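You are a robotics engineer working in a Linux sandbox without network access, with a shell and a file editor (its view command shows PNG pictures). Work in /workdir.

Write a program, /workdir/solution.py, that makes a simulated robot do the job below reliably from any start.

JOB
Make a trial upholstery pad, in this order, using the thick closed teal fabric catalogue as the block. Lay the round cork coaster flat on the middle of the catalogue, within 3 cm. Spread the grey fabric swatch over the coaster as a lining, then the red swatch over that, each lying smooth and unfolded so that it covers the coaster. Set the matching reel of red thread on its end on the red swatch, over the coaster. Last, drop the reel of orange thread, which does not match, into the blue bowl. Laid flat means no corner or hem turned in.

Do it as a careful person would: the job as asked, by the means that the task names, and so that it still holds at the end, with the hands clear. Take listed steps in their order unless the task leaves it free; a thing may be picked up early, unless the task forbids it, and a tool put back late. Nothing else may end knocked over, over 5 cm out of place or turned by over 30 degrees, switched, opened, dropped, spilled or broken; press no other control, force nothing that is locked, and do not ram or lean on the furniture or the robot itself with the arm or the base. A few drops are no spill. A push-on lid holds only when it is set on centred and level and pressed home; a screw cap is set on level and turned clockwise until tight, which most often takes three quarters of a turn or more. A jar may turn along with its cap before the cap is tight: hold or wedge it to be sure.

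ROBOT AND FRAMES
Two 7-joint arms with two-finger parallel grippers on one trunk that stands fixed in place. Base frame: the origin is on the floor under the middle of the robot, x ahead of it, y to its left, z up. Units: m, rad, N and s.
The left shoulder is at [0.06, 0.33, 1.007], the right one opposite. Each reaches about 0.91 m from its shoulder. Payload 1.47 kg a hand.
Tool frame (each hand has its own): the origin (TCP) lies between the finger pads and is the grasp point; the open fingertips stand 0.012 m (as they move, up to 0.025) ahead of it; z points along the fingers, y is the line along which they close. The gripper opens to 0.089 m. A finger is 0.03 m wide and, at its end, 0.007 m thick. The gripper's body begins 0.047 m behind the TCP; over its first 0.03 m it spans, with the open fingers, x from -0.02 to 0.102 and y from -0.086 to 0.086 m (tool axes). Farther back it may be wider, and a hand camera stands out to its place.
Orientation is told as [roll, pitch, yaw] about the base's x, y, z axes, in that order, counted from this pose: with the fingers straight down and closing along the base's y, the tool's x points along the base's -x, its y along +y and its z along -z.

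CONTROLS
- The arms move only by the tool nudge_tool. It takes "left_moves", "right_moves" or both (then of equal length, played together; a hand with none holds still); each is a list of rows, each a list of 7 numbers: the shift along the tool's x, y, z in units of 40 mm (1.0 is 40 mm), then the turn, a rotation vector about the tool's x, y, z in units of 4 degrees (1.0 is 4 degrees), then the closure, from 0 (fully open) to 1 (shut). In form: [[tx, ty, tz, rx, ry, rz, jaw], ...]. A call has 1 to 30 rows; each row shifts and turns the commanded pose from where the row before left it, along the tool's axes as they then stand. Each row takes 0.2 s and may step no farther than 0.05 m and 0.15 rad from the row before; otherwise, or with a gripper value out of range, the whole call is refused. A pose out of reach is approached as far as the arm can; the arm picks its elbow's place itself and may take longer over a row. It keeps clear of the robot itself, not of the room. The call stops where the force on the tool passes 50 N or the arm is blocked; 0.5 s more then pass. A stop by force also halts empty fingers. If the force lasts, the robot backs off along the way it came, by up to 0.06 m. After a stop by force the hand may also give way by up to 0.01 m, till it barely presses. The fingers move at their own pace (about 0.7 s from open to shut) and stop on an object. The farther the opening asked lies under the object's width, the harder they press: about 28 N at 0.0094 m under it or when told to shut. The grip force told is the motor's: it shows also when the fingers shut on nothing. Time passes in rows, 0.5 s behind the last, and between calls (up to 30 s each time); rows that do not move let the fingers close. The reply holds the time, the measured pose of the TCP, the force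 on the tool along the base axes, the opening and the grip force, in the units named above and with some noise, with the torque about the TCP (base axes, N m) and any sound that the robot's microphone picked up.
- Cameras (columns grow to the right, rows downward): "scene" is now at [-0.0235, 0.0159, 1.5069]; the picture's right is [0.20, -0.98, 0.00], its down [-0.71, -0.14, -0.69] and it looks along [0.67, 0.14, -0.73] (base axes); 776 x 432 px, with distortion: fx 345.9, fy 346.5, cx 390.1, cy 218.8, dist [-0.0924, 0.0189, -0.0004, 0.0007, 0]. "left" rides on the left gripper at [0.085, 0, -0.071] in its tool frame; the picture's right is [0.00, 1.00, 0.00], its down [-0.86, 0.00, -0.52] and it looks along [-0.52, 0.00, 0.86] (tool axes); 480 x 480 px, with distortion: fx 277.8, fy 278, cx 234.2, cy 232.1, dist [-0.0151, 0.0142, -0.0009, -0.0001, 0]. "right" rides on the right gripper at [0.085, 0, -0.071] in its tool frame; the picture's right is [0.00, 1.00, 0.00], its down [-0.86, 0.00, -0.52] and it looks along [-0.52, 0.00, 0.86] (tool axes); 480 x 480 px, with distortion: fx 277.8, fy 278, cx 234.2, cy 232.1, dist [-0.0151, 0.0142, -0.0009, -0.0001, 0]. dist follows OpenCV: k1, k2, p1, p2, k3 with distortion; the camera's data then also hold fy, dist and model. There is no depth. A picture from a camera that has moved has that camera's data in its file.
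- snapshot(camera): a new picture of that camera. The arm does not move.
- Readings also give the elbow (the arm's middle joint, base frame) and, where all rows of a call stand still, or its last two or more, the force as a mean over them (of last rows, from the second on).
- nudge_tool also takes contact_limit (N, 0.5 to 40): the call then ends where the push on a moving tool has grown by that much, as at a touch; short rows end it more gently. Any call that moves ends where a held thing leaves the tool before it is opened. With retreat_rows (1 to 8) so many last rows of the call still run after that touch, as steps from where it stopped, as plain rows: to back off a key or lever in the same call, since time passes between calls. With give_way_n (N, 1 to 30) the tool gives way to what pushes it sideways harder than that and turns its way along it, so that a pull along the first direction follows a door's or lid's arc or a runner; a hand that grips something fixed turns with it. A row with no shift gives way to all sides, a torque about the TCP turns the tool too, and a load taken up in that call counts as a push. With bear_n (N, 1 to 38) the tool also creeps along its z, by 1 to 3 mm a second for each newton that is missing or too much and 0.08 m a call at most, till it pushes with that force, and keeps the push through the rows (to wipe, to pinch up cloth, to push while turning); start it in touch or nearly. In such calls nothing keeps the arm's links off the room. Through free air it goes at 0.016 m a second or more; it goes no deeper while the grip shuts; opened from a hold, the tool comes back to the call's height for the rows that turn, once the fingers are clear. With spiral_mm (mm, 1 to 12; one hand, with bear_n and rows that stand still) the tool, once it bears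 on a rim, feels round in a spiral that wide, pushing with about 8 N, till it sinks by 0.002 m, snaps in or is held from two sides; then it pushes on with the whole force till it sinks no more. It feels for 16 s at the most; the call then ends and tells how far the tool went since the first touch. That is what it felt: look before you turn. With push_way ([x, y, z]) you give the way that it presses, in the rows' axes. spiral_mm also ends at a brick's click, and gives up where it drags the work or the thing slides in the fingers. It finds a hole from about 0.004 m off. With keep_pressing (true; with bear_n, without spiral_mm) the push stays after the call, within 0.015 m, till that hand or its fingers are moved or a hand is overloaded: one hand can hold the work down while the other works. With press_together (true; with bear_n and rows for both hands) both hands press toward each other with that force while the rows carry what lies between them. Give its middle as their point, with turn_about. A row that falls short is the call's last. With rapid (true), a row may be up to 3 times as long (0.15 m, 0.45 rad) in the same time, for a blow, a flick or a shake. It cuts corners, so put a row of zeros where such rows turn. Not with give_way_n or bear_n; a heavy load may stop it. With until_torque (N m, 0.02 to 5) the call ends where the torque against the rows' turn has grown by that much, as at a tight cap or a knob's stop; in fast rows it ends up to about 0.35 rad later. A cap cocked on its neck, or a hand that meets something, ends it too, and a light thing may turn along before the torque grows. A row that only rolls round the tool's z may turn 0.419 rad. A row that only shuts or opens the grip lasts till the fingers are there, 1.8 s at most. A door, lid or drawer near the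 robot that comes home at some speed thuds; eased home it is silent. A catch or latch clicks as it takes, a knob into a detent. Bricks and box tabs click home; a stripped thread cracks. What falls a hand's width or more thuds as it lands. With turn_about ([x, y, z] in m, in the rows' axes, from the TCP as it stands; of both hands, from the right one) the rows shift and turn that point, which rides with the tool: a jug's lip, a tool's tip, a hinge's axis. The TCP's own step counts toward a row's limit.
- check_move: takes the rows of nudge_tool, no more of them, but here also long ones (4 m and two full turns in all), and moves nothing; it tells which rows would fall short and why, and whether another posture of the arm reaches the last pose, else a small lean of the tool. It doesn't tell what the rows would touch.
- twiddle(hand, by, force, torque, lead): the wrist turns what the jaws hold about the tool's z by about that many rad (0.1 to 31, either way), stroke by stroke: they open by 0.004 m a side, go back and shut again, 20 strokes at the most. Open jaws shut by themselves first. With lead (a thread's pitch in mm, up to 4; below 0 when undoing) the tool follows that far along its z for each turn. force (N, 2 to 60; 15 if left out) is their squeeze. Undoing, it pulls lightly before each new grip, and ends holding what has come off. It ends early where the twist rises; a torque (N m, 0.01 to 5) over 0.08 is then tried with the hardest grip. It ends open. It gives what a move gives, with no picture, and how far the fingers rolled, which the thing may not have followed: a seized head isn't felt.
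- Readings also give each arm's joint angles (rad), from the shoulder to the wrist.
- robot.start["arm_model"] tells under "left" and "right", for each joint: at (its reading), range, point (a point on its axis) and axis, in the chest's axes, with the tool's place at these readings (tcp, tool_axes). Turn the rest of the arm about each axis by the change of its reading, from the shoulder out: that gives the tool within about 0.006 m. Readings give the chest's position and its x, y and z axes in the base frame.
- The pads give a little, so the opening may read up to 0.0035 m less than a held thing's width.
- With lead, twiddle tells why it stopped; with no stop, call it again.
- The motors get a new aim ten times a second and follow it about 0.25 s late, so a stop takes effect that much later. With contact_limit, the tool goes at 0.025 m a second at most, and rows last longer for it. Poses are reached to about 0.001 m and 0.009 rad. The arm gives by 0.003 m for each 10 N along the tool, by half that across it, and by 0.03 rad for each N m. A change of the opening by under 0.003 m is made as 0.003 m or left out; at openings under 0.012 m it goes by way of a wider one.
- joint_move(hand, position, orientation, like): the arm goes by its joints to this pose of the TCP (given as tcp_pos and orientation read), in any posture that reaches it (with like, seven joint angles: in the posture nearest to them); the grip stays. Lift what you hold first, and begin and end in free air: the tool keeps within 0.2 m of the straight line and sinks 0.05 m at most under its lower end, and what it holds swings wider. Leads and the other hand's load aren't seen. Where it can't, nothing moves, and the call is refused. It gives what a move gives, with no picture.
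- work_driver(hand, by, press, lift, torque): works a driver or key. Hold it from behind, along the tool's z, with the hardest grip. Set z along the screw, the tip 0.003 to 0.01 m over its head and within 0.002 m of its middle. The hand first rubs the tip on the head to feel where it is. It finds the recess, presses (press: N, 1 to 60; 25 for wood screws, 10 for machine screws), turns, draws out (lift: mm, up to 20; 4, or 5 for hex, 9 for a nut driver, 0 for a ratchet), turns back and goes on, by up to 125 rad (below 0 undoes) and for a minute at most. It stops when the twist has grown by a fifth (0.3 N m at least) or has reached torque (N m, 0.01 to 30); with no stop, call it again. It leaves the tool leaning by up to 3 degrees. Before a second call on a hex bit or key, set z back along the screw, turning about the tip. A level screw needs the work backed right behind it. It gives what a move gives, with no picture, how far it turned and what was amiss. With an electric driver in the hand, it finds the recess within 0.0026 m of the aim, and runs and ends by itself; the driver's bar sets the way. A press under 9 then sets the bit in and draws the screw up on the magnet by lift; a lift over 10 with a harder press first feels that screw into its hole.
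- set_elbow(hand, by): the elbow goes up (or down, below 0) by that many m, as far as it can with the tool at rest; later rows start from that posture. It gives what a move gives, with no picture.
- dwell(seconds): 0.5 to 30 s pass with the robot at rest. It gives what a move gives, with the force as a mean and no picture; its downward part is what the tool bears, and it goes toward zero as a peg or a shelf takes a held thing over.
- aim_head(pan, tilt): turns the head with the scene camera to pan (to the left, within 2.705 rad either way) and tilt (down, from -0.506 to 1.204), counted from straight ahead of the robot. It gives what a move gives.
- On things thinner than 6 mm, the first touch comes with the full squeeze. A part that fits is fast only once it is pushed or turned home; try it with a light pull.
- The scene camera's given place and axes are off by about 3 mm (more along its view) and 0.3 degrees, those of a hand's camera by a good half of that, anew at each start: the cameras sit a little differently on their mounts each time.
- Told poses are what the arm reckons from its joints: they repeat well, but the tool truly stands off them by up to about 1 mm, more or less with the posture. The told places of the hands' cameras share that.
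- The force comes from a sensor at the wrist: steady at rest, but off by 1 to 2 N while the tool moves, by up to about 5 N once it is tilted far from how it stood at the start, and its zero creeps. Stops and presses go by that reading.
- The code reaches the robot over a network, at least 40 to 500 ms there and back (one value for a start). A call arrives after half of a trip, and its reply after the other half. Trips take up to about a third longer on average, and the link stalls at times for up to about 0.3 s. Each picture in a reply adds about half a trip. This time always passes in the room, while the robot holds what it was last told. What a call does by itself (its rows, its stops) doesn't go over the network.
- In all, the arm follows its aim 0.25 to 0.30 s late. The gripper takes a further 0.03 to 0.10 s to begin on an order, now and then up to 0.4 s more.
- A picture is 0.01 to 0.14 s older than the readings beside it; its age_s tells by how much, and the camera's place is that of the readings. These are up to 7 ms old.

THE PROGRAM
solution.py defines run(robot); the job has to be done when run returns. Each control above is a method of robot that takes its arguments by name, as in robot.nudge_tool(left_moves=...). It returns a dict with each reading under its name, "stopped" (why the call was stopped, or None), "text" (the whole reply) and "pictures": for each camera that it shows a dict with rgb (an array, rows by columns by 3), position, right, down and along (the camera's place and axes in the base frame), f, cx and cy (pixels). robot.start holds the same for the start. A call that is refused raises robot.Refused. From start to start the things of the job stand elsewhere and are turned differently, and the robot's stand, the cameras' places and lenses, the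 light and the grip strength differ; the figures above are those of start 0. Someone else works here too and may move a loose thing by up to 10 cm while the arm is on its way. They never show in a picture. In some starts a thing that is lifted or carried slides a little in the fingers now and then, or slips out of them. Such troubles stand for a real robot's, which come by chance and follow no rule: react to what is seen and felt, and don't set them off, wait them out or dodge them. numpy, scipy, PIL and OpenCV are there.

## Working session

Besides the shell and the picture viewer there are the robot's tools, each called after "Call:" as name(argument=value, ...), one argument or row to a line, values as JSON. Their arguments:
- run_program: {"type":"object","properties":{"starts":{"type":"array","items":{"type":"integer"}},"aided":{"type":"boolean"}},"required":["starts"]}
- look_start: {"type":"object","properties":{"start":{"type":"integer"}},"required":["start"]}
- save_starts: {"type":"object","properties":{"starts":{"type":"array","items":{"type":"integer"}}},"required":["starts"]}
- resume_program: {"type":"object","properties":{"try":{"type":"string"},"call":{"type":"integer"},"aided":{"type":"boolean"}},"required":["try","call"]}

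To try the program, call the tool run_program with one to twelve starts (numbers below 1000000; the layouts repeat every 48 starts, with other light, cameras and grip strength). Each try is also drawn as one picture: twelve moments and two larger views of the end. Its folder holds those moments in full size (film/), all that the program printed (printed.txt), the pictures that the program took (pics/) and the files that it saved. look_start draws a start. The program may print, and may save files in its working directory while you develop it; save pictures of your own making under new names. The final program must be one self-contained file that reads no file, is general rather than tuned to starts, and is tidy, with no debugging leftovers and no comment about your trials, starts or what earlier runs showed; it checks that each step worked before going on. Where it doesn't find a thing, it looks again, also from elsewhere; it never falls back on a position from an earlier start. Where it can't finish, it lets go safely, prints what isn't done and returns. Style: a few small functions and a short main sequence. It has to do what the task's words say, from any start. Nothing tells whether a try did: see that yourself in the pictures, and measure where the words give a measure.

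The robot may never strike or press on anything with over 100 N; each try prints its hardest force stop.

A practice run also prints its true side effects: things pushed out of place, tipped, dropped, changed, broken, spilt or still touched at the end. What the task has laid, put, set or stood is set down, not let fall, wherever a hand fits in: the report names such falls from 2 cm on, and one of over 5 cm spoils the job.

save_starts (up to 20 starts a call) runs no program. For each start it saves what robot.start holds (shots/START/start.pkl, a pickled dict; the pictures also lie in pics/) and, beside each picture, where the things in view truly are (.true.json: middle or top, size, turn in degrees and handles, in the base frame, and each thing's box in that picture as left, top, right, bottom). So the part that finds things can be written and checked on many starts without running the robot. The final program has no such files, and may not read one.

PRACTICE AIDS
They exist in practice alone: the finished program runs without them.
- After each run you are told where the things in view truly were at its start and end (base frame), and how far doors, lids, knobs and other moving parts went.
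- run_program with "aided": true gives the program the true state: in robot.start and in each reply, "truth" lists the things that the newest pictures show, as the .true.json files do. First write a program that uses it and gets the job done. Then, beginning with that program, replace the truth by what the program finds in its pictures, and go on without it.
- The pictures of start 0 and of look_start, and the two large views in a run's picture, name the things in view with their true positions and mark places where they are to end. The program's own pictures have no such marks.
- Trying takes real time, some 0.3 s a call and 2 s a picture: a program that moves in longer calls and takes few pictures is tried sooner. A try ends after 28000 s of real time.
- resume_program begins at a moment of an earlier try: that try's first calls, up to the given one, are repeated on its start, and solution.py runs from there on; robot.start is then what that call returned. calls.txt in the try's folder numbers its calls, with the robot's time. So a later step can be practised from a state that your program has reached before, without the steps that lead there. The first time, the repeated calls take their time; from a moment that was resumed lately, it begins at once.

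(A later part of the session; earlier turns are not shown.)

Call:
run_program(
  starts=[5,15,13,10,33,21,44,23,28,17,19,35],
  aided=true,
)

```text
start 5: the program ran to its end; ended at 37 s after 23 calls; force stops 0; side effects: none; picture: runs/014_start5/film.png
truly, at the start (base frame, m): coaster middle [0.643, 0.293, 0.753], turned -49.0 degrees; fabric catalogue middle [0.581, -0.08, 0.764], turned -64.0 degrees; fabric swatch middle [0.846, 0.039, 0.751], its own corners [[0.779, 0.103, 0.751], [0.783, -0.026, 0.751], [0.912, -0.024, 0.751], [0.908, 0.105, 0.751]], 100% lying open; coaster top [0.643, 0.293, 0.756], turned -49.0 degrees; fabric swatch middle [0.846, -0.121, 0.751], its own corners [[0.784, -0.053, 0.752], [0.778, -0.182, 0.751], [0.907, -0.189, 0.751], [0.913, -0.06, 0.751]], 100% lying open; thread spool middle [0.746, -0.205, 0.771], turned -121.0 degrees; thread spool middle [0.64, -0.358, 0.771], turned 117.0 degrees; slop bowl middle [0.558, -0.515, 0.793], turned 97.0 degrees; fabric catalogue cover middle [0.584, -0.078, 0.776], turned to -0.0 degrees (shut 0.0, open 178.0)
truly, at the end (base frame, m): coaster middle [0.643, 0.293, 0.753], turned -49.0 degrees; fabric catalogue middle [0.581, -0.08, 0.764], turned -64.0 degrees; fabric swatch middle [0.846, 0.039, 0.751], its own corners [[0.779, 0.103, 0.751], [0.783, -0.026, 0.751], [0.912, -0.024, 0.751], [0.908, 0.105, 0.751]], 100% lying open; coaster top [0.643, 0.293, 0.756], turned -49.0 degrees; fabric swatch middle [0.846, -0.121, 0.751], its own corners [[0.784, -0.053, 0.752], [0.778, -0.182, 0.751], [0.907, -0.189, 0.751], [0.913, -0.06, 0.751]], 100% lying open; thread spool middle [0.746, -0.205, 0.771], turned -121.0 degrees; thread spool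 middle [0.64, -0.358, 0.771], turned 117.0 degrees; slop bowl middle [0.558, -0.515, 0.793], turned 97.0 degrees; spare sofa leg middle [0.85, -0.31, 0.879], turned -86.0 degrees
truly, parts that move: fabric catalogue cover turns from 0 (shut) to 178 (open) degrees: -0 at the start, -0 to -0 on the way, -0 at the end; sticky lint roll turns from 0 (shut) to 360 (open) degrees: -0 at the start, -0 to -0 on the way, -0 at the end; sewing drawer slides from 0 (shut) to 320 (open) mm: 0 at the start, 0 to 0 on the way, 0 at the end
left [0.2478 0.6371 1.0795]
right [ 0.113  -0.6857  1.08  ]

start 15: the program ran to its end; ended at 29 s after 21 calls; force stops 0; side effects: none; picture: runs/014_start15/film.png
truly, at the start (base frame, m): coaster middle [0.28, 0.565, 0.753], turned 134.0 degrees; fabric catalogue middle [0.471, 0.449, 0.764], turned -31.0 degrees; fabric swatch middle [0.535, 0.662, 0.751], its own corners [[0.442, 0.659, 0.751], [0.537, 0.571, 0.751], [0.626, 0.663, 0.751], [0.532, 0.752, 0.751]], 100% lying open; coaster top [0.28, 0.565, 0.756], turned 134.0 degrees; fabric swatch middle [0.648, 0.548, 0.751], its own corners [[0.556, 0.553, 0.752], [0.643, 0.457, 0.751], [0.74, 0.544, 0.751], [0.652, 0.639, 0.751]], 100% lying open; thread spool middle [0.377, 0.337, 0.771], turned 26.0 degrees; thread spool middle [0.578, 0.246, 0.771], turned -45.0 degrees; slop bowl middle [0.807, 0.107, 0.793], turned 171.0 degrees; fabric catalogue cover middle [0.473, 0.452, 0.776], turned to -0.0 degrees (shut 0.0, open 178.0)
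truly, at the end (base frame, m): fabric catalogue middle [0.471, 0.449, 0.764], turned -31.0 degrees; fabric swatch middle [0.648, 0.548, 0.751], its own corners [[0.556, 0.553, 0.752], [0.643, 0.457, 0.751], [0.74, 0.544, 0.751], [0.652, 0.639, 0.751]], 100% lying open; thread spool middle [0.377, 0.337, 0.771], turned 26.0 degrees; thread spool middle [0.578, 0.246, 0.771], turned -45.0 degrees; slop bowl middle [0.807, 0.107, 0.793], turned 171.0 degrees; spare sofa leg middle [0.785, 0.418, 0.879], turned -41.0 degrees; spare corner block middle [0.785, 0.418, 0.769], turned -41.0 degrees; fabric catalogue cover middle [0.473, 0.452, 0.776], turned to -0.0 degrees (shut 0.0, open 178.0); armrest cover middle [1.0, 0.245, 0.765], its own corners [[0.801, 0.269, 0.765], [1.01, 0.061, 0.765], [1.177, 0.215, 0.769], [0.97, 0.421, 0.766]], 100% lying open; pressing board middle [0.996, 0.246, 0.757], turned -45.0 degrees
truly, parts that move: fabric catalogue cover turns from 0 (shut) to 178 (open) degrees: -0 at the start, -0 to -0 on the way, -0 at the end; sewing drawer slides from 0 (shut) to 320 (open) mm: 0 at the start, 0 to 0 on the way, 0 at the end; sticky lint roll turns from 0 (shut) to 360 (open) degrees: -0 at the start, -0 to -0 on the way, -0 at the end
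left [-0.0577  0.67    1.0797]
right [ 0.3686 -0.5153  1.0798]

start 13: the program ran to its end; ended at 44 s after 23 calls; force stops 0; side effects: none; picture: runs/014_start13/film.png
truly, at the start (base frame, m): coaster middle [0.548, 0.523, 0.753], turned -77.0 degrees; fabric catalogue middle [0.472, 0.097, 0.764], turned 179.0 degrees; fabric swatch middle [0.746, 0.139, 0.751], its own corners [[0.679, 0.203, 0.751], [0.683, 0.074, 0.751], [0.812, 0.076, 0.751], [0.808, 0.205, 0.751]], 100% lying open; coaster top [0.548, 0.523, 0.756], turned -77.0 degrees; fabric swatch middle [0.746, -0.021, 0.751], its own corners [[0.684, 0.047, 0.752], [0.678, -0.082, 0.751], [0.807, -0.089, 0.751], [0.813, 0.04, 0.751]], 100% lying open; thread spool middle [0.642, -0.082, 0.771], turned -131.0 degrees; thread spool middle [0.499, -0.077, 0.771], turned 67.0 degrees; slop bowl middle [0.525, -0.514, 0.793], turned 54.0 degrees; fabric catalogue cover middle [0.472, 0.094, 0.776], turned to -0.0 degrees (shut 0.0, open 178.0)
truly, at the end (base frame, m): coaster middle [0.548, 0.523, 0.753], turned -77.0 degrees; fabric catalogue middle [0.472, 0.097, 0.764], turned 179.0 degrees; fabric swatch middle [0.746, 0.139, 0.751], its own corners [[0.679, 0.203, 0.751], [0.683, 0.074, 0.751], [0.812, 0.076, 0.751], [0.808, 0.205, 0.751]], 100% lying open; coaster top [0.548, 0.523, 0.756], turned -77.0 degrees; fabric swatch middle [0.746, -0.021, 0.751], its own corners [[0.684, 0.047, 0.752], [0.678, -0.082, 0.751], [0.807, -0.089, 0.751], [0.813, 0.04, 0.751]], 100% lying open; thread spool middle [0.642, -0.082, 0.771], turned -131.0 degrees; thread spool middle [0.499, -0.077, 0.771], turned 67.0 degrees; slop bowl middle [0.525, -0.514, 0.793], turned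 54.0 degrees; armrest cover middle [0.78, -0.484, 0.765], its own corners [[0.656, -0.327, 0.765], [0.657, -0.621, 0.765], [0.884, -0.631, 0.769], [0.884, -0.339, 0.766]], 100% lying open; pressing board middle [0.778, -0.48, 0.757], turned -90.0 degrees; spare sofa leg middle [0.75, -0.21, 0.879], turned -86.0 degrees
truly, parts that move: fabric catalogue cover turns from 0 (shut) to 178 (open) degrees: -0 at the start, -0 to -0 on the way, -0 at the end; sticky lint roll turns from 0 (shut) to 360 (open) degrees: -0 at the start, -0 to -0 on the way, -0 at the end; sewing drawer slides from 0 (shut) to 320 (open) mm: 0 at the start, 0 to 0 on the way, 0 at the end
left [0.1521 0.678  1.0804]
right [ 0.2129 -0.6564  1.0801]

start 10: the program ran to its end; ended at 48 s after 23 calls; force stops 0; side effects: none; picture: runs/014_start10/film.png
truly, at the start (base frame, m): coaster middle [0.711, 0.282, 0.753], turned -87.0 degrees; fabric catalogue middle [0.595, 0.049, 0.764], turned -90.0 degrees; fabric swatch middle [0.846, 0.089, 0.751], its own corners [[0.779, 0.153, 0.751], [0.783, 0.024, 0.751], [0.912, 0.026, 0.751], [0.908, 0.155, 0.751]], 100% lying open; coaster top [0.711, 0.282, 0.756], turned -87.0 degrees; fabric swatch middle [0.846, -0.071, 0.751], its own corners [[0.784, -0.003, 0.752], [0.778, -0.132, 0.751], [0.907, -0.139, 0.751], [0.913, -0.01, 0.751]], 100% lying open; thread spool middle [0.505, -0.251, 0.771], turned -31.0 degrees; thread spool middle [0.554, -0.311, 0.771], turned -132.0 degrees; slop bowl middle [0.608, -0.479, 0.793], turned 131.0 degrees; fabric catalogue cover middle [0.598, 0.049, 0.776], turned to -0.0 degrees (shut 0.0, open 178.0)
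truly, at the end (base frame, m): coaster middle [0.711, 0.282, 0.753], turned -87.0 degrees; fabric catalogue middle [0.595, 0.049, 0.764], turned -90.0 degrees; fabric swatch middle [0.846, 0.089, 0.751], its own corners [[0.779, 0.153, 0.751], [0.783, 0.024, 0.751], [0.912, 0.026, 0.751], [0.908, 0.155, 0.751]], 100% lying open; coaster top [0.711, 0.282, 0.756], turned -87.0 degrees; fabric swatch middle [0.846, -0.071, 0.751], its own corners [[0.784, -0.003, 0.752], [0.778, -0.132, 0.751], [0.907, -0.139, 0.751], [0.913, -0.01, 0.751]], 100% lying open; thread spool middle [0.505, -0.251, 0.771], turned -31.0 degrees; thread spool middle [0.554, -0.311, 0.771], turned -132.0 degrees; slop bowl middle [0.608, -0.479, 0.793], turned 131.0 degrees; spare sofa leg middle [0.85, -0.26, 0.879], turned -86.0 degrees
truly, parts that move: fabric catalogue cover turns from 0 (shut) to 178 (open) degrees: -0 at the start, -0 to -0 on the way, -0 at the end; sewing drawer slides from 0 (shut) to 320 (open) mm: 0 at the start, 0 to 0 on the way, 0 at the end; sticky lint roll turns from 0 (shut) to 360 (open) degrees: -0 at the start, -0 to -0 on the way, -0 at the end
left [0.2196 0.6522 1.08  ]
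right [ 0.1443 -0.6801  1.0798]

start 33: the program ran to its end; ended at 44 s after 23 calls; force stops 0; side effects: none; picture: runs/014_start33/film.png
truly, at the start (base frame, m): coaster middle [0.63, 0.405, 0.753], turned -122.0 degrees; fabric catalogue middle [0.545, 0.043, 0.764], turned -152.0 degrees; fabric swatch middle [0.796, 0.089, 0.751], its own corners [[0.729, 0.153, 0.751], [0.733, 0.024, 0.751], [0.862, 0.026, 0.751], [0.858, 0.155, 0.751]], 100% lying open; coaster top [0.63, 0.405, 0.756], turned -122.0 degrees; fabric swatch middle [0.796, -0.071, 0.751], its own corners [[0.734, -0.002, 0.752], [0.728, -0.132, 0.751], [0.857, -0.139, 0.751], [0.863, -0.009, 0.751]], 100% lying open; thread spool middle [0.478, -0.122, 0.771], turned -57.0 degrees; thread spool middle [0.614, -0.15, 0.771], turned -77.0 degrees; slop bowl middle [0.553, -0.564, 0.793], turned -124.0 degrees; fabric catalogue cover middle [0.547, 0.04, 0.776], turned to -0.0 degrees (shut 0.0, open 178.0)
truly, at the end (base frame, m): coaster middle [0.63, 0.405, 0.753], turned -122.0 degrees; fabric catalogue middle [0.545, 0.043, 0.764], turned -152.0 degrees; fabric swatch middle [0.796, 0.089, 0.751], its own corners [[0.729, 0.153, 0.751], [0.733, 0.024, 0.751], [0.862, 0.026, 0.751], [0.858, 0.155, 0.751]], 100% lying open; coaster top [0.63, 0.405, 0.756], turned -122.0 degrees; fabric swatch middle [0.796, -0.071, 0.751], its own corners [[0.734, -0.002, 0.752], [0.728, -0.132, 0.751], [0.857, -0.139, 0.751], [0.863, -0.009, 0.751]], 100% lying open; thread spool middle [0.478, -0.122, 0.771], turned -57.0 degrees; thread spool middle [0.614, -0.15, 0.771], turned -77.0 degrees; slop bowl middle [0.553, -0.564, 0.793], turned -124.0 degrees; armrest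 cover middle [0.83, -0.534, 0.765], its own corners [[0.706, -0.377, 0.765], [0.707, -0.671, 0.765], [0.934, -0.681, 0.769], [0.934, -0.389, 0.766]], 100% lying open; pressing board middle [0.828, -0.53, 0.757], turned -90.0 degrees
truly, parts that move: fabric catalogue cover turns from 0 (shut) to 178 (open) degrees: -0 at the start, -0 to -0 on the way, -0 at the end; sticky lint roll turns from 0 (shut) to 360 (open) degrees: -0 at the start, -0 to -0 on the way, -0 at the end; sewing drawer slides from 0 (shut) to 320 (open) mm: 0 at the start, 0 to 0 on the way, 0 at the end
left [0.1881 0.6662 1.0799]
right [ 0.1769 -0.6705  1.08  ]

start 21: the program ran to its end; ended at 37 s after 23 calls; force stops 0; side effects: none; picture: runs/014_start21/film.png
truly, at the start (base frame, m): coaster middle [0.563, 0.353, 0.753], turned 30.0 degrees; fabric catalogue middle [0.532, -0.018, 0.764], turned 63.0 degrees; fabric swatch middle [0.796, 0.089, 0.751], its own corners [[0.729, 0.153, 0.751], [0.733, 0.024, 0.751], [0.862, 0.026, 0.751], [0.858, 0.155, 0.751]], 100% lying open; coaster top [0.563, 0.353, 0.756], turned 30.0 degrees; fabric swatch middle [0.796, -0.071, 0.751], its own corners [[0.734, -0.003, 0.752], [0.728, -0.132, 0.751], [0.857, -0.139, 0.751], [0.863, -0.01, 0.751]], 100% lying open; thread spool middle [0.48, -0.23, 0.771], turned -48.0 degrees; thread spool middle [0.696, -0.206, 0.771], turned 35.0 degrees; slop bowl middle [0.616, -0.333, 0.793], turned -178.0 degrees; fabric catalogue cover middle [0.529, -0.016, 0.776], turned to -0.0 degrees (shut 0.0, open 178.0)
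truly, at the end (base frame, m): coaster middle [0.563, 0.353, 0.753], turned 30.0 degrees; fabric catalogue middle [0.532, -0.018, 0.764], turned 63.0 degrees; fabric swatch middle [0.796, 0.089, 0.751], its own corners [[0.729, 0.153, 0.751], [0.733, 0.024, 0.751], [0.862, 0.026, 0.751], [0.858, 0.155, 0.751]], 100% lying open; coaster top [0.563, 0.353, 0.756], turned 30.0 degrees; fabric swatch middle [0.796, -0.071, 0.751], its own corners [[0.734, -0.003, 0.752], [0.728, -0.132, 0.751], [0.857, -0.139, 0.751], [0.863, -0.01, 0.751]], 100% lying open; thread spool middle [0.48, -0.23, 0.771], turned -48.0 degrees; thread spool middle [0.696, -0.206, 0.771], turned 35.0 degrees; slop bowl middle [0.616, -0.333, 0.793], turned -178.0 degrees; spare sofa leg middle [0.8, -0.26, 0.879], turned -86.0 degrees; spare corner block middle [0.8, -0.26, 0.769], turned -86.0 degrees; fabric catalogue cover middle [0.529, -0.016, 0.776], turned to -0.0 degrees (shut 0.0, open 178.0); armrest cover middle [0.83, -0.534, 0.765], its own corners [[0.706, -0.377, 0.765], [0.707, -0.671, 0.765], [0.934, -0.681, 0.769], [0.934, -0.389, 0.766]], 100% lying open; pressing board middle [0.828, -0.53, 0.757], turned -90.0 degrees
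truly, parts that move: fabric catalogue cover turns from 0 (shut) to 178 (open) degrees: -0 at the start, -0 to -0 on the way, -0 at the end; sewing drawer slides from 0 (shut) to 320 (open) mm: 0 at the start, 0 to 0 on the way, 0 at the end; sticky lint roll turns from 0 (shut) to 360 (open) degrees: -0 at the start, -0 to -0 on the way, -0 at the end
left [0.1643 0.6746 1.0794]
right [ 0.2015 -0.6612  1.0795]

start 44: the program ran to its end; ended at 37 s after 23 calls; force stops 0; side effects: none; picture: runs/014_start44/film.png
truly, at the start (base frame, m): coaster middle [0.707, 0.373, 0.753], turned -4.0 degrees; fabric catalogue middle [0.611, 0.087, 0.764], turned 149.0 degrees; fabric swatch middle [0.846, 0.139, 0.751], its own corners [[0.779, 0.203, 0.751], [0.783, 0.074, 0.751], [0.912, 0.076, 0.751], [0.908, 0.205, 0.751]], 100% lying open; coaster top [0.707, 0.373, 0.756], turned -4.0 degrees; fabric swatch middle [0.846, -0.021, 0.751], its own corners [[0.784, 0.047, 0.752], [0.778, -0.082, 0.751], [0.907, -0.089, 0.751], [0.913, 0.04, 0.751]], 100% lying open; thread spool middle [0.645, -0.167, 0.771], turned -38.0 degrees; thread spool middle [0.749, -0.25, 0.771], turned -86.0 degrees; slop bowl middle [0.559, -0.508, 0.793], turned -123.0 degrees; fabric catalogue cover middle [0.609, 0.084, 0.776], turned to -0.0 degrees (shut 0.0, open 178.0)
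truly, at the end (base frame, m): coaster middle [0.707, 0.373, 0.753], turned -4.0 degrees; fabric catalogue middle [0.611, 0.087, 0.764], turned 149.0 degrees; fabric swatch middle [0.846, 0.139, 0.751], its own corners [[0.779, 0.203, 0.751], [0.783, 0.074, 0.751], [0.912, 0.076, 0.751], [0.908, 0.205, 0.751]], 100% lying open; coaster top [0.707, 0.373, 0.756], turned -4.0 degrees; fabric swatch middle [0.846, -0.021, 0.751], its own corners [[0.784, 0.047, 0.752], [0.778, -0.082, 0.751], [0.907, -0.089, 0.751], [0.913, 0.04, 0.751]], 100% lying open; thread spool middle [0.645, -0.167, 0.771], turned -38.0 degrees; thread spool middle [0.749, -0.25, 0.771], turned -86.0 degrees; slop bowl middle [0.559, -0.508, 0.793], turned -123.0 degrees
truly, parts that move: fabric catalogue cover turns from 0 (shut) to 178 (open) degrees: -0 at the start, -0 to -0 on the way, -0 at the end; sticky lint roll turns from 0 (shut) to 360 (open) degrees: -0 at the start, -0 to -0 on the way, -0 at the end; sewing drawer slides from 0 (shut) to 320 (open) mm: 0 at the start, 0 to 0 on the way, 0 at the end
left [0.201  0.6608 1.0796]
right [ 0.1647 -0.6745  1.08  ]

start 23: the program ran to its end; ended at 41 s after 23 calls; force stops 0; side effects: none; picture: runs/014_start23/film.png
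truly, at the start (base frame, m): coaster middle [0.56, 0.466, 0.753], turned -94.0 degrees; fabric catalogue middle [0.556, 0.046, 0.764], turned -124.0 degrees; fabric swatch middle [0.796, 0.089, 0.751], its own corners [[0.729, 0.153, 0.751], [0.733, 0.024, 0.751], [0.862, 0.026, 0.751], [0.858, 0.155, 0.751]], 100% lying open; coaster top [0.56, 0.466, 0.756], turned -94.0 degrees; fabric swatch middle [0.796, -0.071, 0.751], its own corners [[0.734, -0.003, 0.752], [0.728, -0.132, 0.751], [0.857, -0.139, 0.751], [0.863, -0.01, 0.751]], 100% lying open; thread spool middle [0.688, -0.27, 0.771], turned 18.0 degrees; thread spool middle [0.7, -0.137, 0.771], turned -11.0 degrees; slop bowl middle [0.525, -0.366, 0.793], turned -39.0 degrees; fabric catalogue cover middle [0.559, 0.044, 0.776], turned to -0.0 degrees (shut 0.0, open 178.0)
truly, at the end (base frame, m): coaster middle [0.56, 0.466, 0.753], turned -94.0 degrees; fabric catalogue middle [0.556, 0.046, 0.764], turned -124.0 degrees; fabric swatch middle [0.796, 0.089, 0.751], its own corners [[0.729, 0.153, 0.751], [0.733, 0.024, 0.751], [0.862, 0.026, 0.751], [0.858, 0.155, 0.751]], 100% lying open; coaster top [0.56, 0.466, 0.756], turned -94.0 degrees; fabric swatch middle [0.796, -0.071, 0.751], its own corners [[0.734, -0.003, 0.752], [0.728, -0.132, 0.751], [0.857, -0.139, 0.751], [0.863, -0.01, 0.751]], 100% lying open; thread spool middle [0.688, -0.27, 0.771], turned 18.0 degrees; thread spool middle [0.7, -0.137, 0.771], turned -11.0 degrees; slop bowl middle [0.525, -0.366, 0.793], turned -39.0 degrees; spare sofa leg middle [0.8, -0.26, 0.879], turned -86.0 degrees; spare corner block middle [0.8, -0.26, 0.769], turned -86.0 degrees
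truly, parts that move: fabric catalogue cover turns from 0 (shut) to 178 (open) degrees: -0 at the start, -0 to -0 on the way, -0 at the end; sewing drawer slides from 0 (shut) to 320 (open) mm: 0 at the start, 0 to 0 on the way, 0 at the end; sticky lint roll turns from 0 (shut) to 360 (open) degrees: -0 at the start, -0 to -0 on the way, -0 at the end
left [0.2092 0.6572 1.08  ]
right [ 0.1556 -0.6775  1.0799]

start 28: the program ran to its end; ended at 35 s after 23 calls; force stops 0; side effects: none; picture: runs/014_start28/film.png
truly, at the start (base frame, m): coaster middle [0.661, 0.385, 0.753], turned 10.0 degrees; fabric catalogue middle [0.574, 0.146, 0.764], turned -126.0 degrees; fabric swatch middle [0.796, 0.039, 0.751], its own corners [[0.729, 0.103, 0.751], [0.733, -0.026, 0.751], [0.862, -0.024, 0.751], [0.858, 0.105, 0.751]], 100% lying open; coaster top [0.661, 0.385, 0.756], turned 10.0 degrees; fabric swatch middle [0.796, -0.121, 0.751], its own corners [[0.734, -0.053, 0.752], [0.728, -0.182, 0.751], [0.857, -0.189, 0.751], [0.863, -0.06, 0.751]], 100% lying open; thread spool middle [0.463, -0.383, 0.771], turned -70.0 degrees; thread spool middle [0.496, -0.227, 0.771], turned 119.0 degrees; slop bowl middle [0.622, -0.251, 0.793], turned 35.0 degrees; fabric catalogue cover middle [0.577, 0.144, 0.776], turned to -0.0 degrees (shut 0.0, open 178.0)
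truly, at the end (base frame, m): coaster middle [0.661, 0.385, 0.753], turned 10.0 degrees; fabric catalogue middle [0.574, 0.146, 0.764], turned -126.0 degrees; fabric swatch middle [0.796, 0.039, 0.751], its own corners [[0.729, 0.103, 0.751], [0.733, -0.026, 0.751], [0.862, -0.024, 0.751], [0.858, 0.105, 0.751]], 100% lying open; coaster top [0.661, 0.385, 0.756], turned 10.0 degrees; fabric swatch middle [0.796, -0.121, 0.751], its own corners [[0.734, -0.053, 0.752], [0.728, -0.182, 0.751], [0.857, -0.189, 0.751], [0.863, -0.06, 0.751]], 100% lying open; thread spool middle [0.463, -0.383, 0.771], turned -70.0 degrees; thread spool middle [0.496, -0.227, 0.771], turned 119.0 degrees; slop bowl middle [0.622, -0.251, 0.793], turned 35.0 degrees; spare sofa leg middle [0.8, -0.31, 0.879], turned -86.0 degrees; spare corner block middle [0.8, -0.31, 0.769], turned -86.0 degrees
truly, parts that move: fabric catalogue cover turns from 0 (shut) to 178 (open) degrees: -0 at the start, -0 to -0 on the way, -0 at the end; sticky lint roll turns from 0 (shut) to 360 (open) degrees: -0 at the start, -0 to -0 on the way, -0 at the end; sewing drawer slides from 0 (shut) to 320 (open) mm: 0 at the start, 0 to 0 on the way, 0 at the end
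left [0.2167 0.6547 1.0803]
right [ 0.1478 -0.679   1.0806]

start 17: the program ran to its end; ended at 41 s after 23 calls; force stops 0; side effects: none; picture: runs/014_start17/film.png
truly, at the start (base frame, m): coaster middle [0.631, 0.46, 0.753], turned -89.0 degrees; fabric catalogue middle [0.582, 0.279, 0.764], turned -3.0 degrees; fabric swatch middle [0.796, 0.139, 0.751], its own corners [[0.729, 0.203, 0.751], [0.733, 0.074, 0.751], [0.862, 0.076, 0.751], [0.858, 0.205, 0.751]], 100% lying open; coaster top [0.631, 0.46, 0.756], turned -89.0 degrees; fabric swatch middle [0.796, -0.021, 0.751], its own corners [[0.734, 0.048, 0.752], [0.728, -0.082, 0.751], [0.857, -0.089, 0.751], [0.863, 0.041, 0.751]], 100% lying open; thread spool middle [0.592, -0.128, 0.771], turned 96.0 degrees; thread spool middle [0.472, 0.014, 0.771], turned 7.0 degrees; slop bowl middle [0.602, -0.279, 0.793], turned -146.0 degrees; fabric catalogue cover middle [0.582, 0.282, 0.776], turned to -0.0 degrees (shut 0.0, open 178.0)
truly, at the end (base frame, m): coaster middle [0.631, 0.46, 0.753], turned -89.0 degrees; fabric catalogue middle [0.582, 0.279, 0.764], turned -3.0 degrees; fabric swatch middle [0.796, 0.139, 0.751], its own corners [[0.729, 0.203, 0.751], [0.733, 0.074, 0.751], [0.862, 0.076, 0.751], [0.858, 0.205, 0.751]], 100% lying open; coaster top [0.631, 0.46, 0.756], turned -89.0 degrees; fabric swatch middle [0.796, -0.021, 0.751], its own corners [[0.734, 0.048, 0.752], [0.728, -0.082, 0.751], [0.857, -0.089, 0.751], [0.863, 0.041, 0.751]], 100% lying open; thread spool middle [0.592, -0.128, 0.771], turned 96.0 degrees; thread spool middle [0.472, 0.014, 0.771], turned 7.0 degrees; slop bowl middle [0.602, -0.279, 0.793], turned -146.0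 degrees; spare sofa leg middle [0.8, -0.21, 0.879], turned -86.0 degrees; spare corner block middle [0.8, -0.21, 0.769], turned -86.0 degrees
truly, parts that move: fabric catalogue cover turns from 0 (shut) to 178 (open) degrees: -0 at the start, -0 to -0 on the way, -0 at the end; sticky lint roll turns from 0 (shut) to 360 (open) degrees: -0 at the start, -0 to -0 on the way, -0 at the end; sewing drawer slides from 0 (shut) to 320 (open) mm: 0 at the start, 0 to 0 on the way, 0 at the end
left [0.1711 0.6725 1.0799]
right [ 0.1942 -0.6635  1.0803]

start 19: the program ran to its end; ended at 36 s after 23 calls; force stops 0; side effects: none; picture: runs/014_start19/film.png
truly, at the start (base frame, m): coaster middle [0.541, 0.187, 0.753], turned -146.0 degrees; fabric catalogue middle [0.621, -0.177, 0.764], turned 16.0 degrees; fabric swatch middle [0.846, 0.039, 0.751], its own corners [[0.779, 0.103, 0.751], [0.783, -0.026, 0.751], [0.912, -0.024, 0.751], [0.908, 0.105, 0.751]], 100% lying open; coaster top [0.541, 0.187, 0.756], turned -146.0 degrees; fabric swatch middle [0.846, -0.121, 0.751], its own corners [[0.784, -0.053, 0.752], [0.778, -0.182, 0.751], [0.907, -0.189, 0.751], [0.913, -0.06, 0.751]], 100% lying open; thread spool middle [0.518, -0.411, 0.771], turned -176.0 degrees; thread spool middle [0.673, -0.493, 0.771], turned 96.0 degrees; slop bowl middle [0.615, -0.636, 0.793], turned 82.0 degrees; fabric catalogue cover middle [0.62, -0.173, 0.776], turned to -0.0 degrees (shut 0.0, open 178.0)
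truly, at the end (base frame, m): coaster middle [0.541, 0.187, 0.753], turned -146.0 degrees; fabric catalogue middle [0.621, -0.177, 0.764], turned 16.0 degrees; fabric swatch middle [0.846, 0.039, 0.751], its own corners [[0.779, 0.103, 0.751], [0.783, -0.026, 0.751], [0.912, -0.024, 0.751], [0.908, 0.105, 0.751]], 100% lying open; coaster top [0.541, 0.187, 0.756], turned -146.0 degrees; fabric swatch middle [0.846, -0.121, 0.751], its own corners [[0.784, -0.053, 0.752], [0.778, -0.182, 0.751], [0.907, -0.189, 0.751], [0.913, -0.06, 0.751]], 100% lying open; thread spool middle [0.518, -0.411, 0.771], turned -176.0 degrees; thread spool middle [0.673, -0.493, 0.771], turned 96.0 degrees; slop bowl middle [0.615, -0.636, 0.793], turned 82.0 degrees; armrest cover middle [0.88, -0.584, 0.765], its own corners [[0.756, -0.427, 0.765], [0.757, -0.721, 0.765], [0.984, -0.731, 0.769], [0.984, -0.439, 0.766]], 100% lying open; pressing board middle [0.878, -0.58, 0.757], turned -90.0 degrees
truly, parts that move: fabric catalogue cover turns from 0 (shut) to 178 (open) degrees: -0 at the start, -0 to -0 on the way, -0 at the end; sewing drawer slides from 0 (shut) to 320 (open) mm: 0 at the start, 0 to 0 on the way, 0 at the end; sticky lint roll turns from 0 (shut) to 360 (open) degrees: -0 at the start, -0 to -0 on the way, -0 at the end; linen drawer slides from 0 (shut) to 320 (open) mm: 0 at the start, 0 to 0 on the way, 0 at the end
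left [0.2098 0.6572 1.0803]
right [ 0.1549 -0.6775  1.0798]

start 35: the program ran to its end; ended at 42 s after 23 calls; force stops 0; side effects: none; picture: runs/014_start35/film.png
truly, at the start (base frame, m): coaster middle [0.652, 0.364, 0.753], turned -45.0 degrees; fabric catalogue middle [0.617, -0.039, 0.764], turned -88.0 degrees; fabric swatch middle [0.796, 0.089, 0.751], its own corners [[0.729, 0.153, 0.751], [0.733, 0.024, 0.751], [0.862, 0.026, 0.751], [0.858, 0.155, 0.751]], 100% lying open; coaster top [0.652, 0.364, 0.756], turned -45.0 degrees; fabric swatch middle [0.796, -0.071, 0.751], its own corners [[0.734, -0.003, 0.752], [0.728, -0.132, 0.751], [0.857, -0.139, 0.751], [0.863, -0.01, 0.751]], 100% lying open; thread spool middle [0.509, -0.239, 0.771], turned -77.0 degrees; thread spool middle [0.687, -0.186, 0.771], turned -9.0 degrees; slop bowl middle [0.574, -0.454, 0.793], turned -9.0 degrees; fabric catalogue cover middle [0.621, -0.039, 0.776], turned to -0.0 degrees (shut 0.0, open 178.0)
truly, at the end (base frame, m): coaster middle [0.652, 0.364, 0.753], turned -45.0 degrees; fabric catalogue middle [0.617, -0.039, 0.764], turned -88.0 degrees; fabric swatch middle [0.796, 0.089, 0.751], its own corners [[0.729, 0.153, 0.751], [0.733, 0.024, 0.751], [0.862, 0.026, 0.751], [0.858, 0.155, 0.751]], 100% lying open; coaster top [0.652, 0.364, 0.756], turned -45.0 degrees; fabric swatch middle [0.796, -0.071, 0.751], its own corners [[0.734, -0.003, 0.752], [0.728, -0.132, 0.751], [0.857, -0.139, 0.751], [0.863, -0.01, 0.751]], 100% lying open; thread spool middle [0.509, -0.239, 0.771], turned -77.0 degrees; thread spool middle [0.687, -0.186, 0.771], turned -9.0 degrees; slop bowl middle [0.574, -0.454, 0.793],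 turned -9.0 degrees; spare sofa leg middle [0.8, -0.26, 0.879], turned -86.0 degrees; spare corner block middle [0.8, -0.26, 0.769], turned -86.0 degrees; armrest cover middle [0.83, -0.534, 0.765], its own corners [[0.706, -0.377, 0.765], [0.707, -0.671, 0.765], [0.934, -0.681, 0.769], [0.934, -0.389, 0.766]], 100% lying open; pressing board middle [0.828, -0.53, 0.757], turned -90.0 degrees
truly, parts that move: fabric catalogue cover turns from 0 (shut) to 178 (open) degrees: -0 at the start, -0 to -0 on the way, -0 at the end; sticky lint roll turns from 0 (shut) to 360 (open) degrees: -0 at the start, -0 to -0 on the way, -0 at the end; sewing drawer slides from 0 (shut) to 320 (open) mm: 0 at the start, 0 to 0 on the way, 0 at the end
left [0.1469 0.6789 1.0802]
right [ 0.2172 -0.6534  1.0801]
```

```bash
cd /workdir && ls && ls src dev tools runs && cat src/a_base.py src/b_arm.py
```

```text
dev
pics
runs
shots
solution.py
src
start0
tools
view
dev:
collect.py
e1.py
e2.py
e3.py
e4.py
e5.py
e6.py
e7.py
e8.py
lib.py

runs:
002_start1
005_start0
006_start0
007_start0
008_start0
009_start0
010_start0
011_start0
012_start0
013_start0
014_start10
014_start13
014_start15
014_start17
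014_start19
014_start21
014_start23
014_start28
014_start33
014_start35
014_start44
014_start5

src:
a_base.py
b_arm.py

tools:
cam.py
mont.py
stats.py
truth.py
"""Make a trial upholstery pad: coaster, grey swatch, red swatch and red reel on the
catalogue, then the orange reel into the bowl."""
from collections import namedtuple
from itertools import product

import cv2
import numpy as np
from scipy.spatial.transform import Rotation

TABLE = 0.75                        # height of the table top
BOOK_TOP = TABLE + 0.028
BOOK = (0.22, 0.173)
COASTER_R, COASTER_H = 0.05, 0.006
SWATCH = 0.13
REEL_R, REEL_H = 0.014, 0.043
BOWL_R, BOWL_H = 0.065, 0.085

OPEN = 0.0888                       # widest opening of the jaws
CAMERA = np.array([0.085, 0.0, -0.071])
UP = np.array([0.0, 0.0, 1.0])
FINGERS_DOWN = np.diag([-1.0, 1.0, -1.0])
rad = np.radians
norm = np.linalg.norm


class Trouble(Exception):
    """A step cannot be finished."""


# ---------------------------------------------------------------- geometry

def heading(angle):
    return np.array([np.cos(angle), np.sin(angle), 0.0])


def bearing(vector):
    return np.arctan2(vector[1], vector[0])


def wrap(angle, period=2 * np.pi):
    return (angle + period / 2) % period - period / 2


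def at_height(point, z):
    return np.array([point[0], point[1], z])


def gap(a, b):
    """Horizontal distance."""
    return norm(np.subtract(a, b)[..., :2], axis=-1)


def aim(azimuth, lean=0.0, spin=0.0):
    """Tool axes with the fingers leaning towards azimuth; without spin the camera is on that side."""
    return Rotation.from_euler("ZYZ", [azimuth, -lean, np.pi + spin]).as_matrix() @ FINGERS_DOWN


def tip_ahead(width):
    """How far the fingertips stand ahead of the TCP at this opening."""
    return np.interp(width, [0, 0.02, 0.04, 0.06, 0.08, OPEN], [0.0244, 0.0254, 0.0243, 0.0214, 0.0158, 0.0124])


def tips_at(point, axes, width):
    """The pose that puts the lowest edge of the fingertips at point."""
    low_side = -0.015 if axes[2, 0] > 0.02 else 0.0
    return point - axes @ [low_side, 0, tip_ahead(width)], axes


# ---------------------------------------------------------------- the arms

class Arm:
    """One arm, moved by poses (position, axes[, opening]) in the base frame."""

    def __init__(self, robot, side):
        self.robot, self.side = robot, side
        self.sign = 1 if side == "left" else -1
        self.shoulder = np.array([0.06, 0.33 * self.sign, 1.007])
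        self.read(robot.start)
        self.pos, self.axes, self.opening = self.true_pos, self.true_axes, self.width

    def read(self, reply):
        self.true_pos = np.array(reply[self.side + "_tcp_pos"])
        self.true_axes = Rotation.from_euler("xyz", reply[self.side + "_orientation"]).as_matrix() @ FINGERS_DOWN
        self.width = reply[self.side + "_width"]

    def outward(self, point):
        return bearing(point - self.shoulder)

    def slack(self, pos, axes, *_):
        """How far (m) a pose lies inside the arm's comfortable range."""
        wrist = pos - 0.247 * axes[:, 2] - self.shoulder
        along = wrist @ axes[:, 2]
        stretch = np.hypot(along, norm(wrist - along * axes[:, 2]) - 0.076)
        return min(0.64 - stretch, norm(wrist[:2]) - 0.22)

    def rows(self, poses, step):
        """The nudge rows that lead through the poses, each with the pose at its end."""
        pos, axes, opening = self.pos, self.axes, self.opening
        for goal, goal_axes, *rest in poses:
            turn = Rotation.from_matrix(axes.T @ goal_axes).as_rotvec()
            count = int(max(norm(goal - pos) / step, norm(turn) / min(0.13, 5 * step))) + 1
            shift, widen = (goal - pos) / count, ((rest[0] if rest else opening) - opening) / count
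            for _ in range(count):
                opening += widen
                row = [*(axes.T @ shift / 0.04), *np.degrees(turn / count / 4), np.clip(1 - opening / OPEN, 0, 1)]
                pos, axes = pos + shift, axes @ Rotation.from_rotvec(turn / count).as_matrix()
                yield [float(x) for x in row], (pos, axes, opening)

    def move(self, *poses, step=0.04, **options):
        """Go straight through the poses, at step metres a row. Returns why it stopped, or None."""
        plan = list(self.rows(poses, step))
        for first in range(0, len(plan), 30):
            rows, ends = zip(*plan[first:first + 30])
            reply = self.robot.nudge_tool(**{self.side + "_moves": list(rows)}, **options)
            self.read(reply)
            self.pos, self.axes, self.opening = ends[-1]
            short = "out of reach" in reply["text"] and norm(self.pos - self.true_pos) > 0.006
            if reply["stopped"] or options.get("bear_n") or norm(self.pos - self.true_pos) > 0.003:
                self.pos = self.true_pos
            if Rotation.from_matrix(self.axes.T @ self.true_axes).magnitude() > 0.02:
                self.axes = self.true_axes
            if reply["stopped"] or short:
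                return reply["stopped"] or "out of reach"
        return None

    def shift(self, vector, **options):
        return self.move((self.pos + vector, self.axes), **options)

    def grip(self, opening):
        return self.move((self.pos, self.axes, opening))

    def touch_down(self, depth, force=2.0):
        """Sink gently by depth at most. Returns whether something was touched."""
        return bool(self.shift(-depth * UP, step=0.003, contact_limit=force))

    def swing(self, pos, axes):
        """Go by the joints, through free air, into the natural posture for a pose."""
        camera_side = wrap(bearing(axes[:, 0]) - self.outward(pos))
        like = [-self.sign * self.outward(pos), 0.2, 0.0, 2.0, 0.0, 1.0, self.sign * camera_side]
        angles = Rotation.from_matrix(axes @ FINGERS_DOWN).as_euler("xyz")
        self.read(self.robot.joint_move(hand=self.side, position=pos.tolist(), orientation=angles.tolist(),
                                        like=[float(x) for x in like]))
        arrived = norm(pos - self.true_pos) < 0.005
        self.pos, self.axes = (pos, axes) if arrived else (self.true_pos, self.true_axes)

    def view_pose(self, target, height, azimuth=None):
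        """A pose whose camera has the target in the part of its picture above the fingers."""
        azimuth = self.outward(target) if azimuth is None else azimuth
        lean = np.interp(gap(target, self.shoulder), [0.4, 0.85], rad([12, 40]))
        axes = aim(azimuth, lean)
        eye = target + height * (UP - heading(azimuth) * np.tan(lean - rad(14)))
        return eye - axes @ CAMERA, axes

    def picture(self):
        return self.robot.snapshot(camera=self.side)["pictures"][self.side]
```

```bash
cd /workdir && cat dev/collect.py && cat tools/mont.py tools/cam.py tools/truth.py && ls runs/014_start5 runs/014_start5/pics
```

```text
import json, pickle
def run(robot):
    L, Rr = Arm(robot, 'left'), Arm(robot, 'right')
    pan = robot.start['head pan, tilt'][0]
    log = []
    def snap(cam, tag, width=None):
        r = robot.snapshot(camera=cam)
        p = r['pictures'][cam]
        log.append((tag, {k: v for k, v in p.items()}, r['truth'], width))
        return r['truth']
    for A in (L, Rr):
        az = pan + A.sign * rad(70)
        try:
            A.swing(at_height(A.shoulder + 0.36 * heading(az), 1.08), aim(az, rad(10)))
        except robot.Refused as e:
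            print('refused', e)
        print(A.side, A.true_pos)
    robot.aim_head(pan=pan, tilt=0.85)
    T = snap('scene', 'survey') + robot.start['truth']
    get = lambda n: [np.array(t['centre']) for t in T if t['name'] == n and 'centre' in t]
    co, bk, bw = get('coaster')[0], get('fabric catalogue')[0], get('slop bowl')[0]
    sw = sorted({tuple(x) for x in get('fabric swatch')}, key=lambda p: p[1]); red, grey = np.array(sw[0]), np.array(sw[1])
    reels = [np.array(x) for x in {tuple(x) for x in get('thread spool')}]
    a = np.round((bearing(grey - red) - np.pi / 2) / rad(15)) * rad(15); n, t = heading(a), heading(a + np.pi / 2)
    edge = grey - n * 0.26 + t * 0.40
    def view(A, target, h, tag):
        why = A.move(A.view_pose(target, h))
        if why: print(tag, why)
        snap(A.side, tag, A.width)
    view(L, edge, 0.30, 'edge'); view(L, co, 0.24, 'coaster'); view(L, bk, 0.32, 'book'); view(L, grey, 0.26, 'grey')
    az = pan + rad(70)
    if a == 0:
        L.swing(at_height(L.shoulder + 0.36 * heading(az), 1.08), aim(az, rad(10))); A = Rr
        A.move((at_height(A.shoulder + 0.36 * heading(0.4), 1.08), aim(0.4, rad(10))))
    else: A = L
    view(A, red, 0.26, 'red')
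    for r in reels:
        axes = aim(a, rad(28))
        why = A.move((A.pos * [1, 1, 0] + [0, 0, 0.95], A.axes), (at_height(r, 0.79) - 0.12 * axes[:, 2], axes))
        if why: print('reel', why)
        snap(A.side, 'reel', A.width)
    A.shift(0.05 * UP)
    view(A, bw, 0.32, 'bowl')
    for i, (tag, p, tr, w) in enumerate(log):
        p['rgb'] = cv2.imencode('.png', p['rgb'])[1]
    pickle.dump((log, dict(coaster=co, book=bk, bowl=bw, red=red, grey=grey, reels=reels, a=a)), open('data.pkl', 'wb'))
import sys, cv2, numpy as np
def mont(paths, out, cols, scale=1.0, crop=None, labels=None):
    ims=[]
    for i,p in enumerate(paths):
        im=cv2.imread(p) if isinstance(p,str) else p.copy()
        if crop: im=im[crop[1]:crop[3],crop[0]:crop[2]]
        im=cv2.resize(im,None,fx=scale,fy=scale,interpolation=cv2.INTER_CUBIC if scale>1 else cv2.INTER_AREA)
        lab=labels[i] if labels else (p if isinstance(p,str) else str(i))
        cv2.putText(im,str(lab)[-40:],(3,14),0,0.45,(0,0,0),3);cv2.putText(im,str(lab)[-40:],(3,14),0,0.45,(0,255,255),1)
        ims.append(im)
    h=max(i.shape[0] for i in ims);w=max(i.shape[1] for i in ims)
    rows=(len(ims)+cols-1)//cols
    M=np.zeros((rows*h,cols*w,3),np.uint8)
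    for i,im in enumerate(ims):
        M[i//cols*h:i//cols*h+im.shape[0],i%cols*w:i%cols*w+im.shape[1]]=im
    cv2.imwrite(out,M)
if __name__=='__main__':
    mont(sys.argv[4:],sys.argv[1],int(sys.argv[2]),float(sys.argv[3]))
import json, numpy as np, cv2
def load(path):
    d=json.load(open(path.replace('.png','.json')))
    d={k:(np.array(v) if isinstance(v,list) else v) for k,v in d.items()}
    d['rgb']=cv2.imread(path)[:,:,::-1].copy()
    return d
def project(pic,P):
    P=np.asarray(P,float)-pic['position']
    z=P@pic['along']; x=P@pic['right']/z; y=P@pic['down']/z
    k1,k2,p1,p2,k3=pic['dist']; r2=x*x+y*y; k=1+r2*(k1+r2*(k2+r2*k3))
    return np.stack([pic['f']*(x*k+2*p1*x*y+p2*(r2+2*x*x))+pic['cx'],pic['fy']*(y*k+p1*(r2+2*y*y)+2*p2*x*y)+pic['cy']],-1)
import json, numpy as np
def truth(s):
    seen={}
    for c in ['scene','left','right']:
        for t in json.load(open(f'/workdir/shots/{s}/pics/000_{c}.true.json'))['things']:
            if 'centre' in t: seen[(t['name'],tuple(t['centre']))]=t
    out={}
    g=lambda n:[t for k,t in seen.items() if k[0]==n]
    sw=sorted(g('fabric swatch'),key=lambda t:t['centre'][1])
    out['red'],out['grey']=sw[0],sw[1]
    out['coaster']=g('coaster')[0]; out['book']=g('fabric catalogue')[0]; out['bowl']=g('slop bowl')[0]
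    out['reels']=g('thread spool')
    d=np.array(out['grey']['centre'])-out['red']['centre']; a=np.round((np.arctan2(d[1],d[0])-np.pi/2)/np.radians(15))*np.radians(15)
    out['n']=np.array([np.cos(a),np.sin(a),0]); out['t']=np.array([-np.sin(a),np.cos(a),0])
    return out
runs/014_start5:
calls.txt
data.pkl
film
film.png
pics
printed.txt
solution.py

runs/014_start5/pics:
000_left.json
000_left.png
000_right.json
000_right.png
000_scene.json
000_scene.png
005_scene.json
005_scene.png
007_left.json
007_left.png
009_left.json
009_left.png
012_left.json
012_left.png
014_left.json
014_left.png
020_right.json
020_right.png
022_right.json
022_right.png
024_right.json
024_right.png
028_right.json
028_right.png
```

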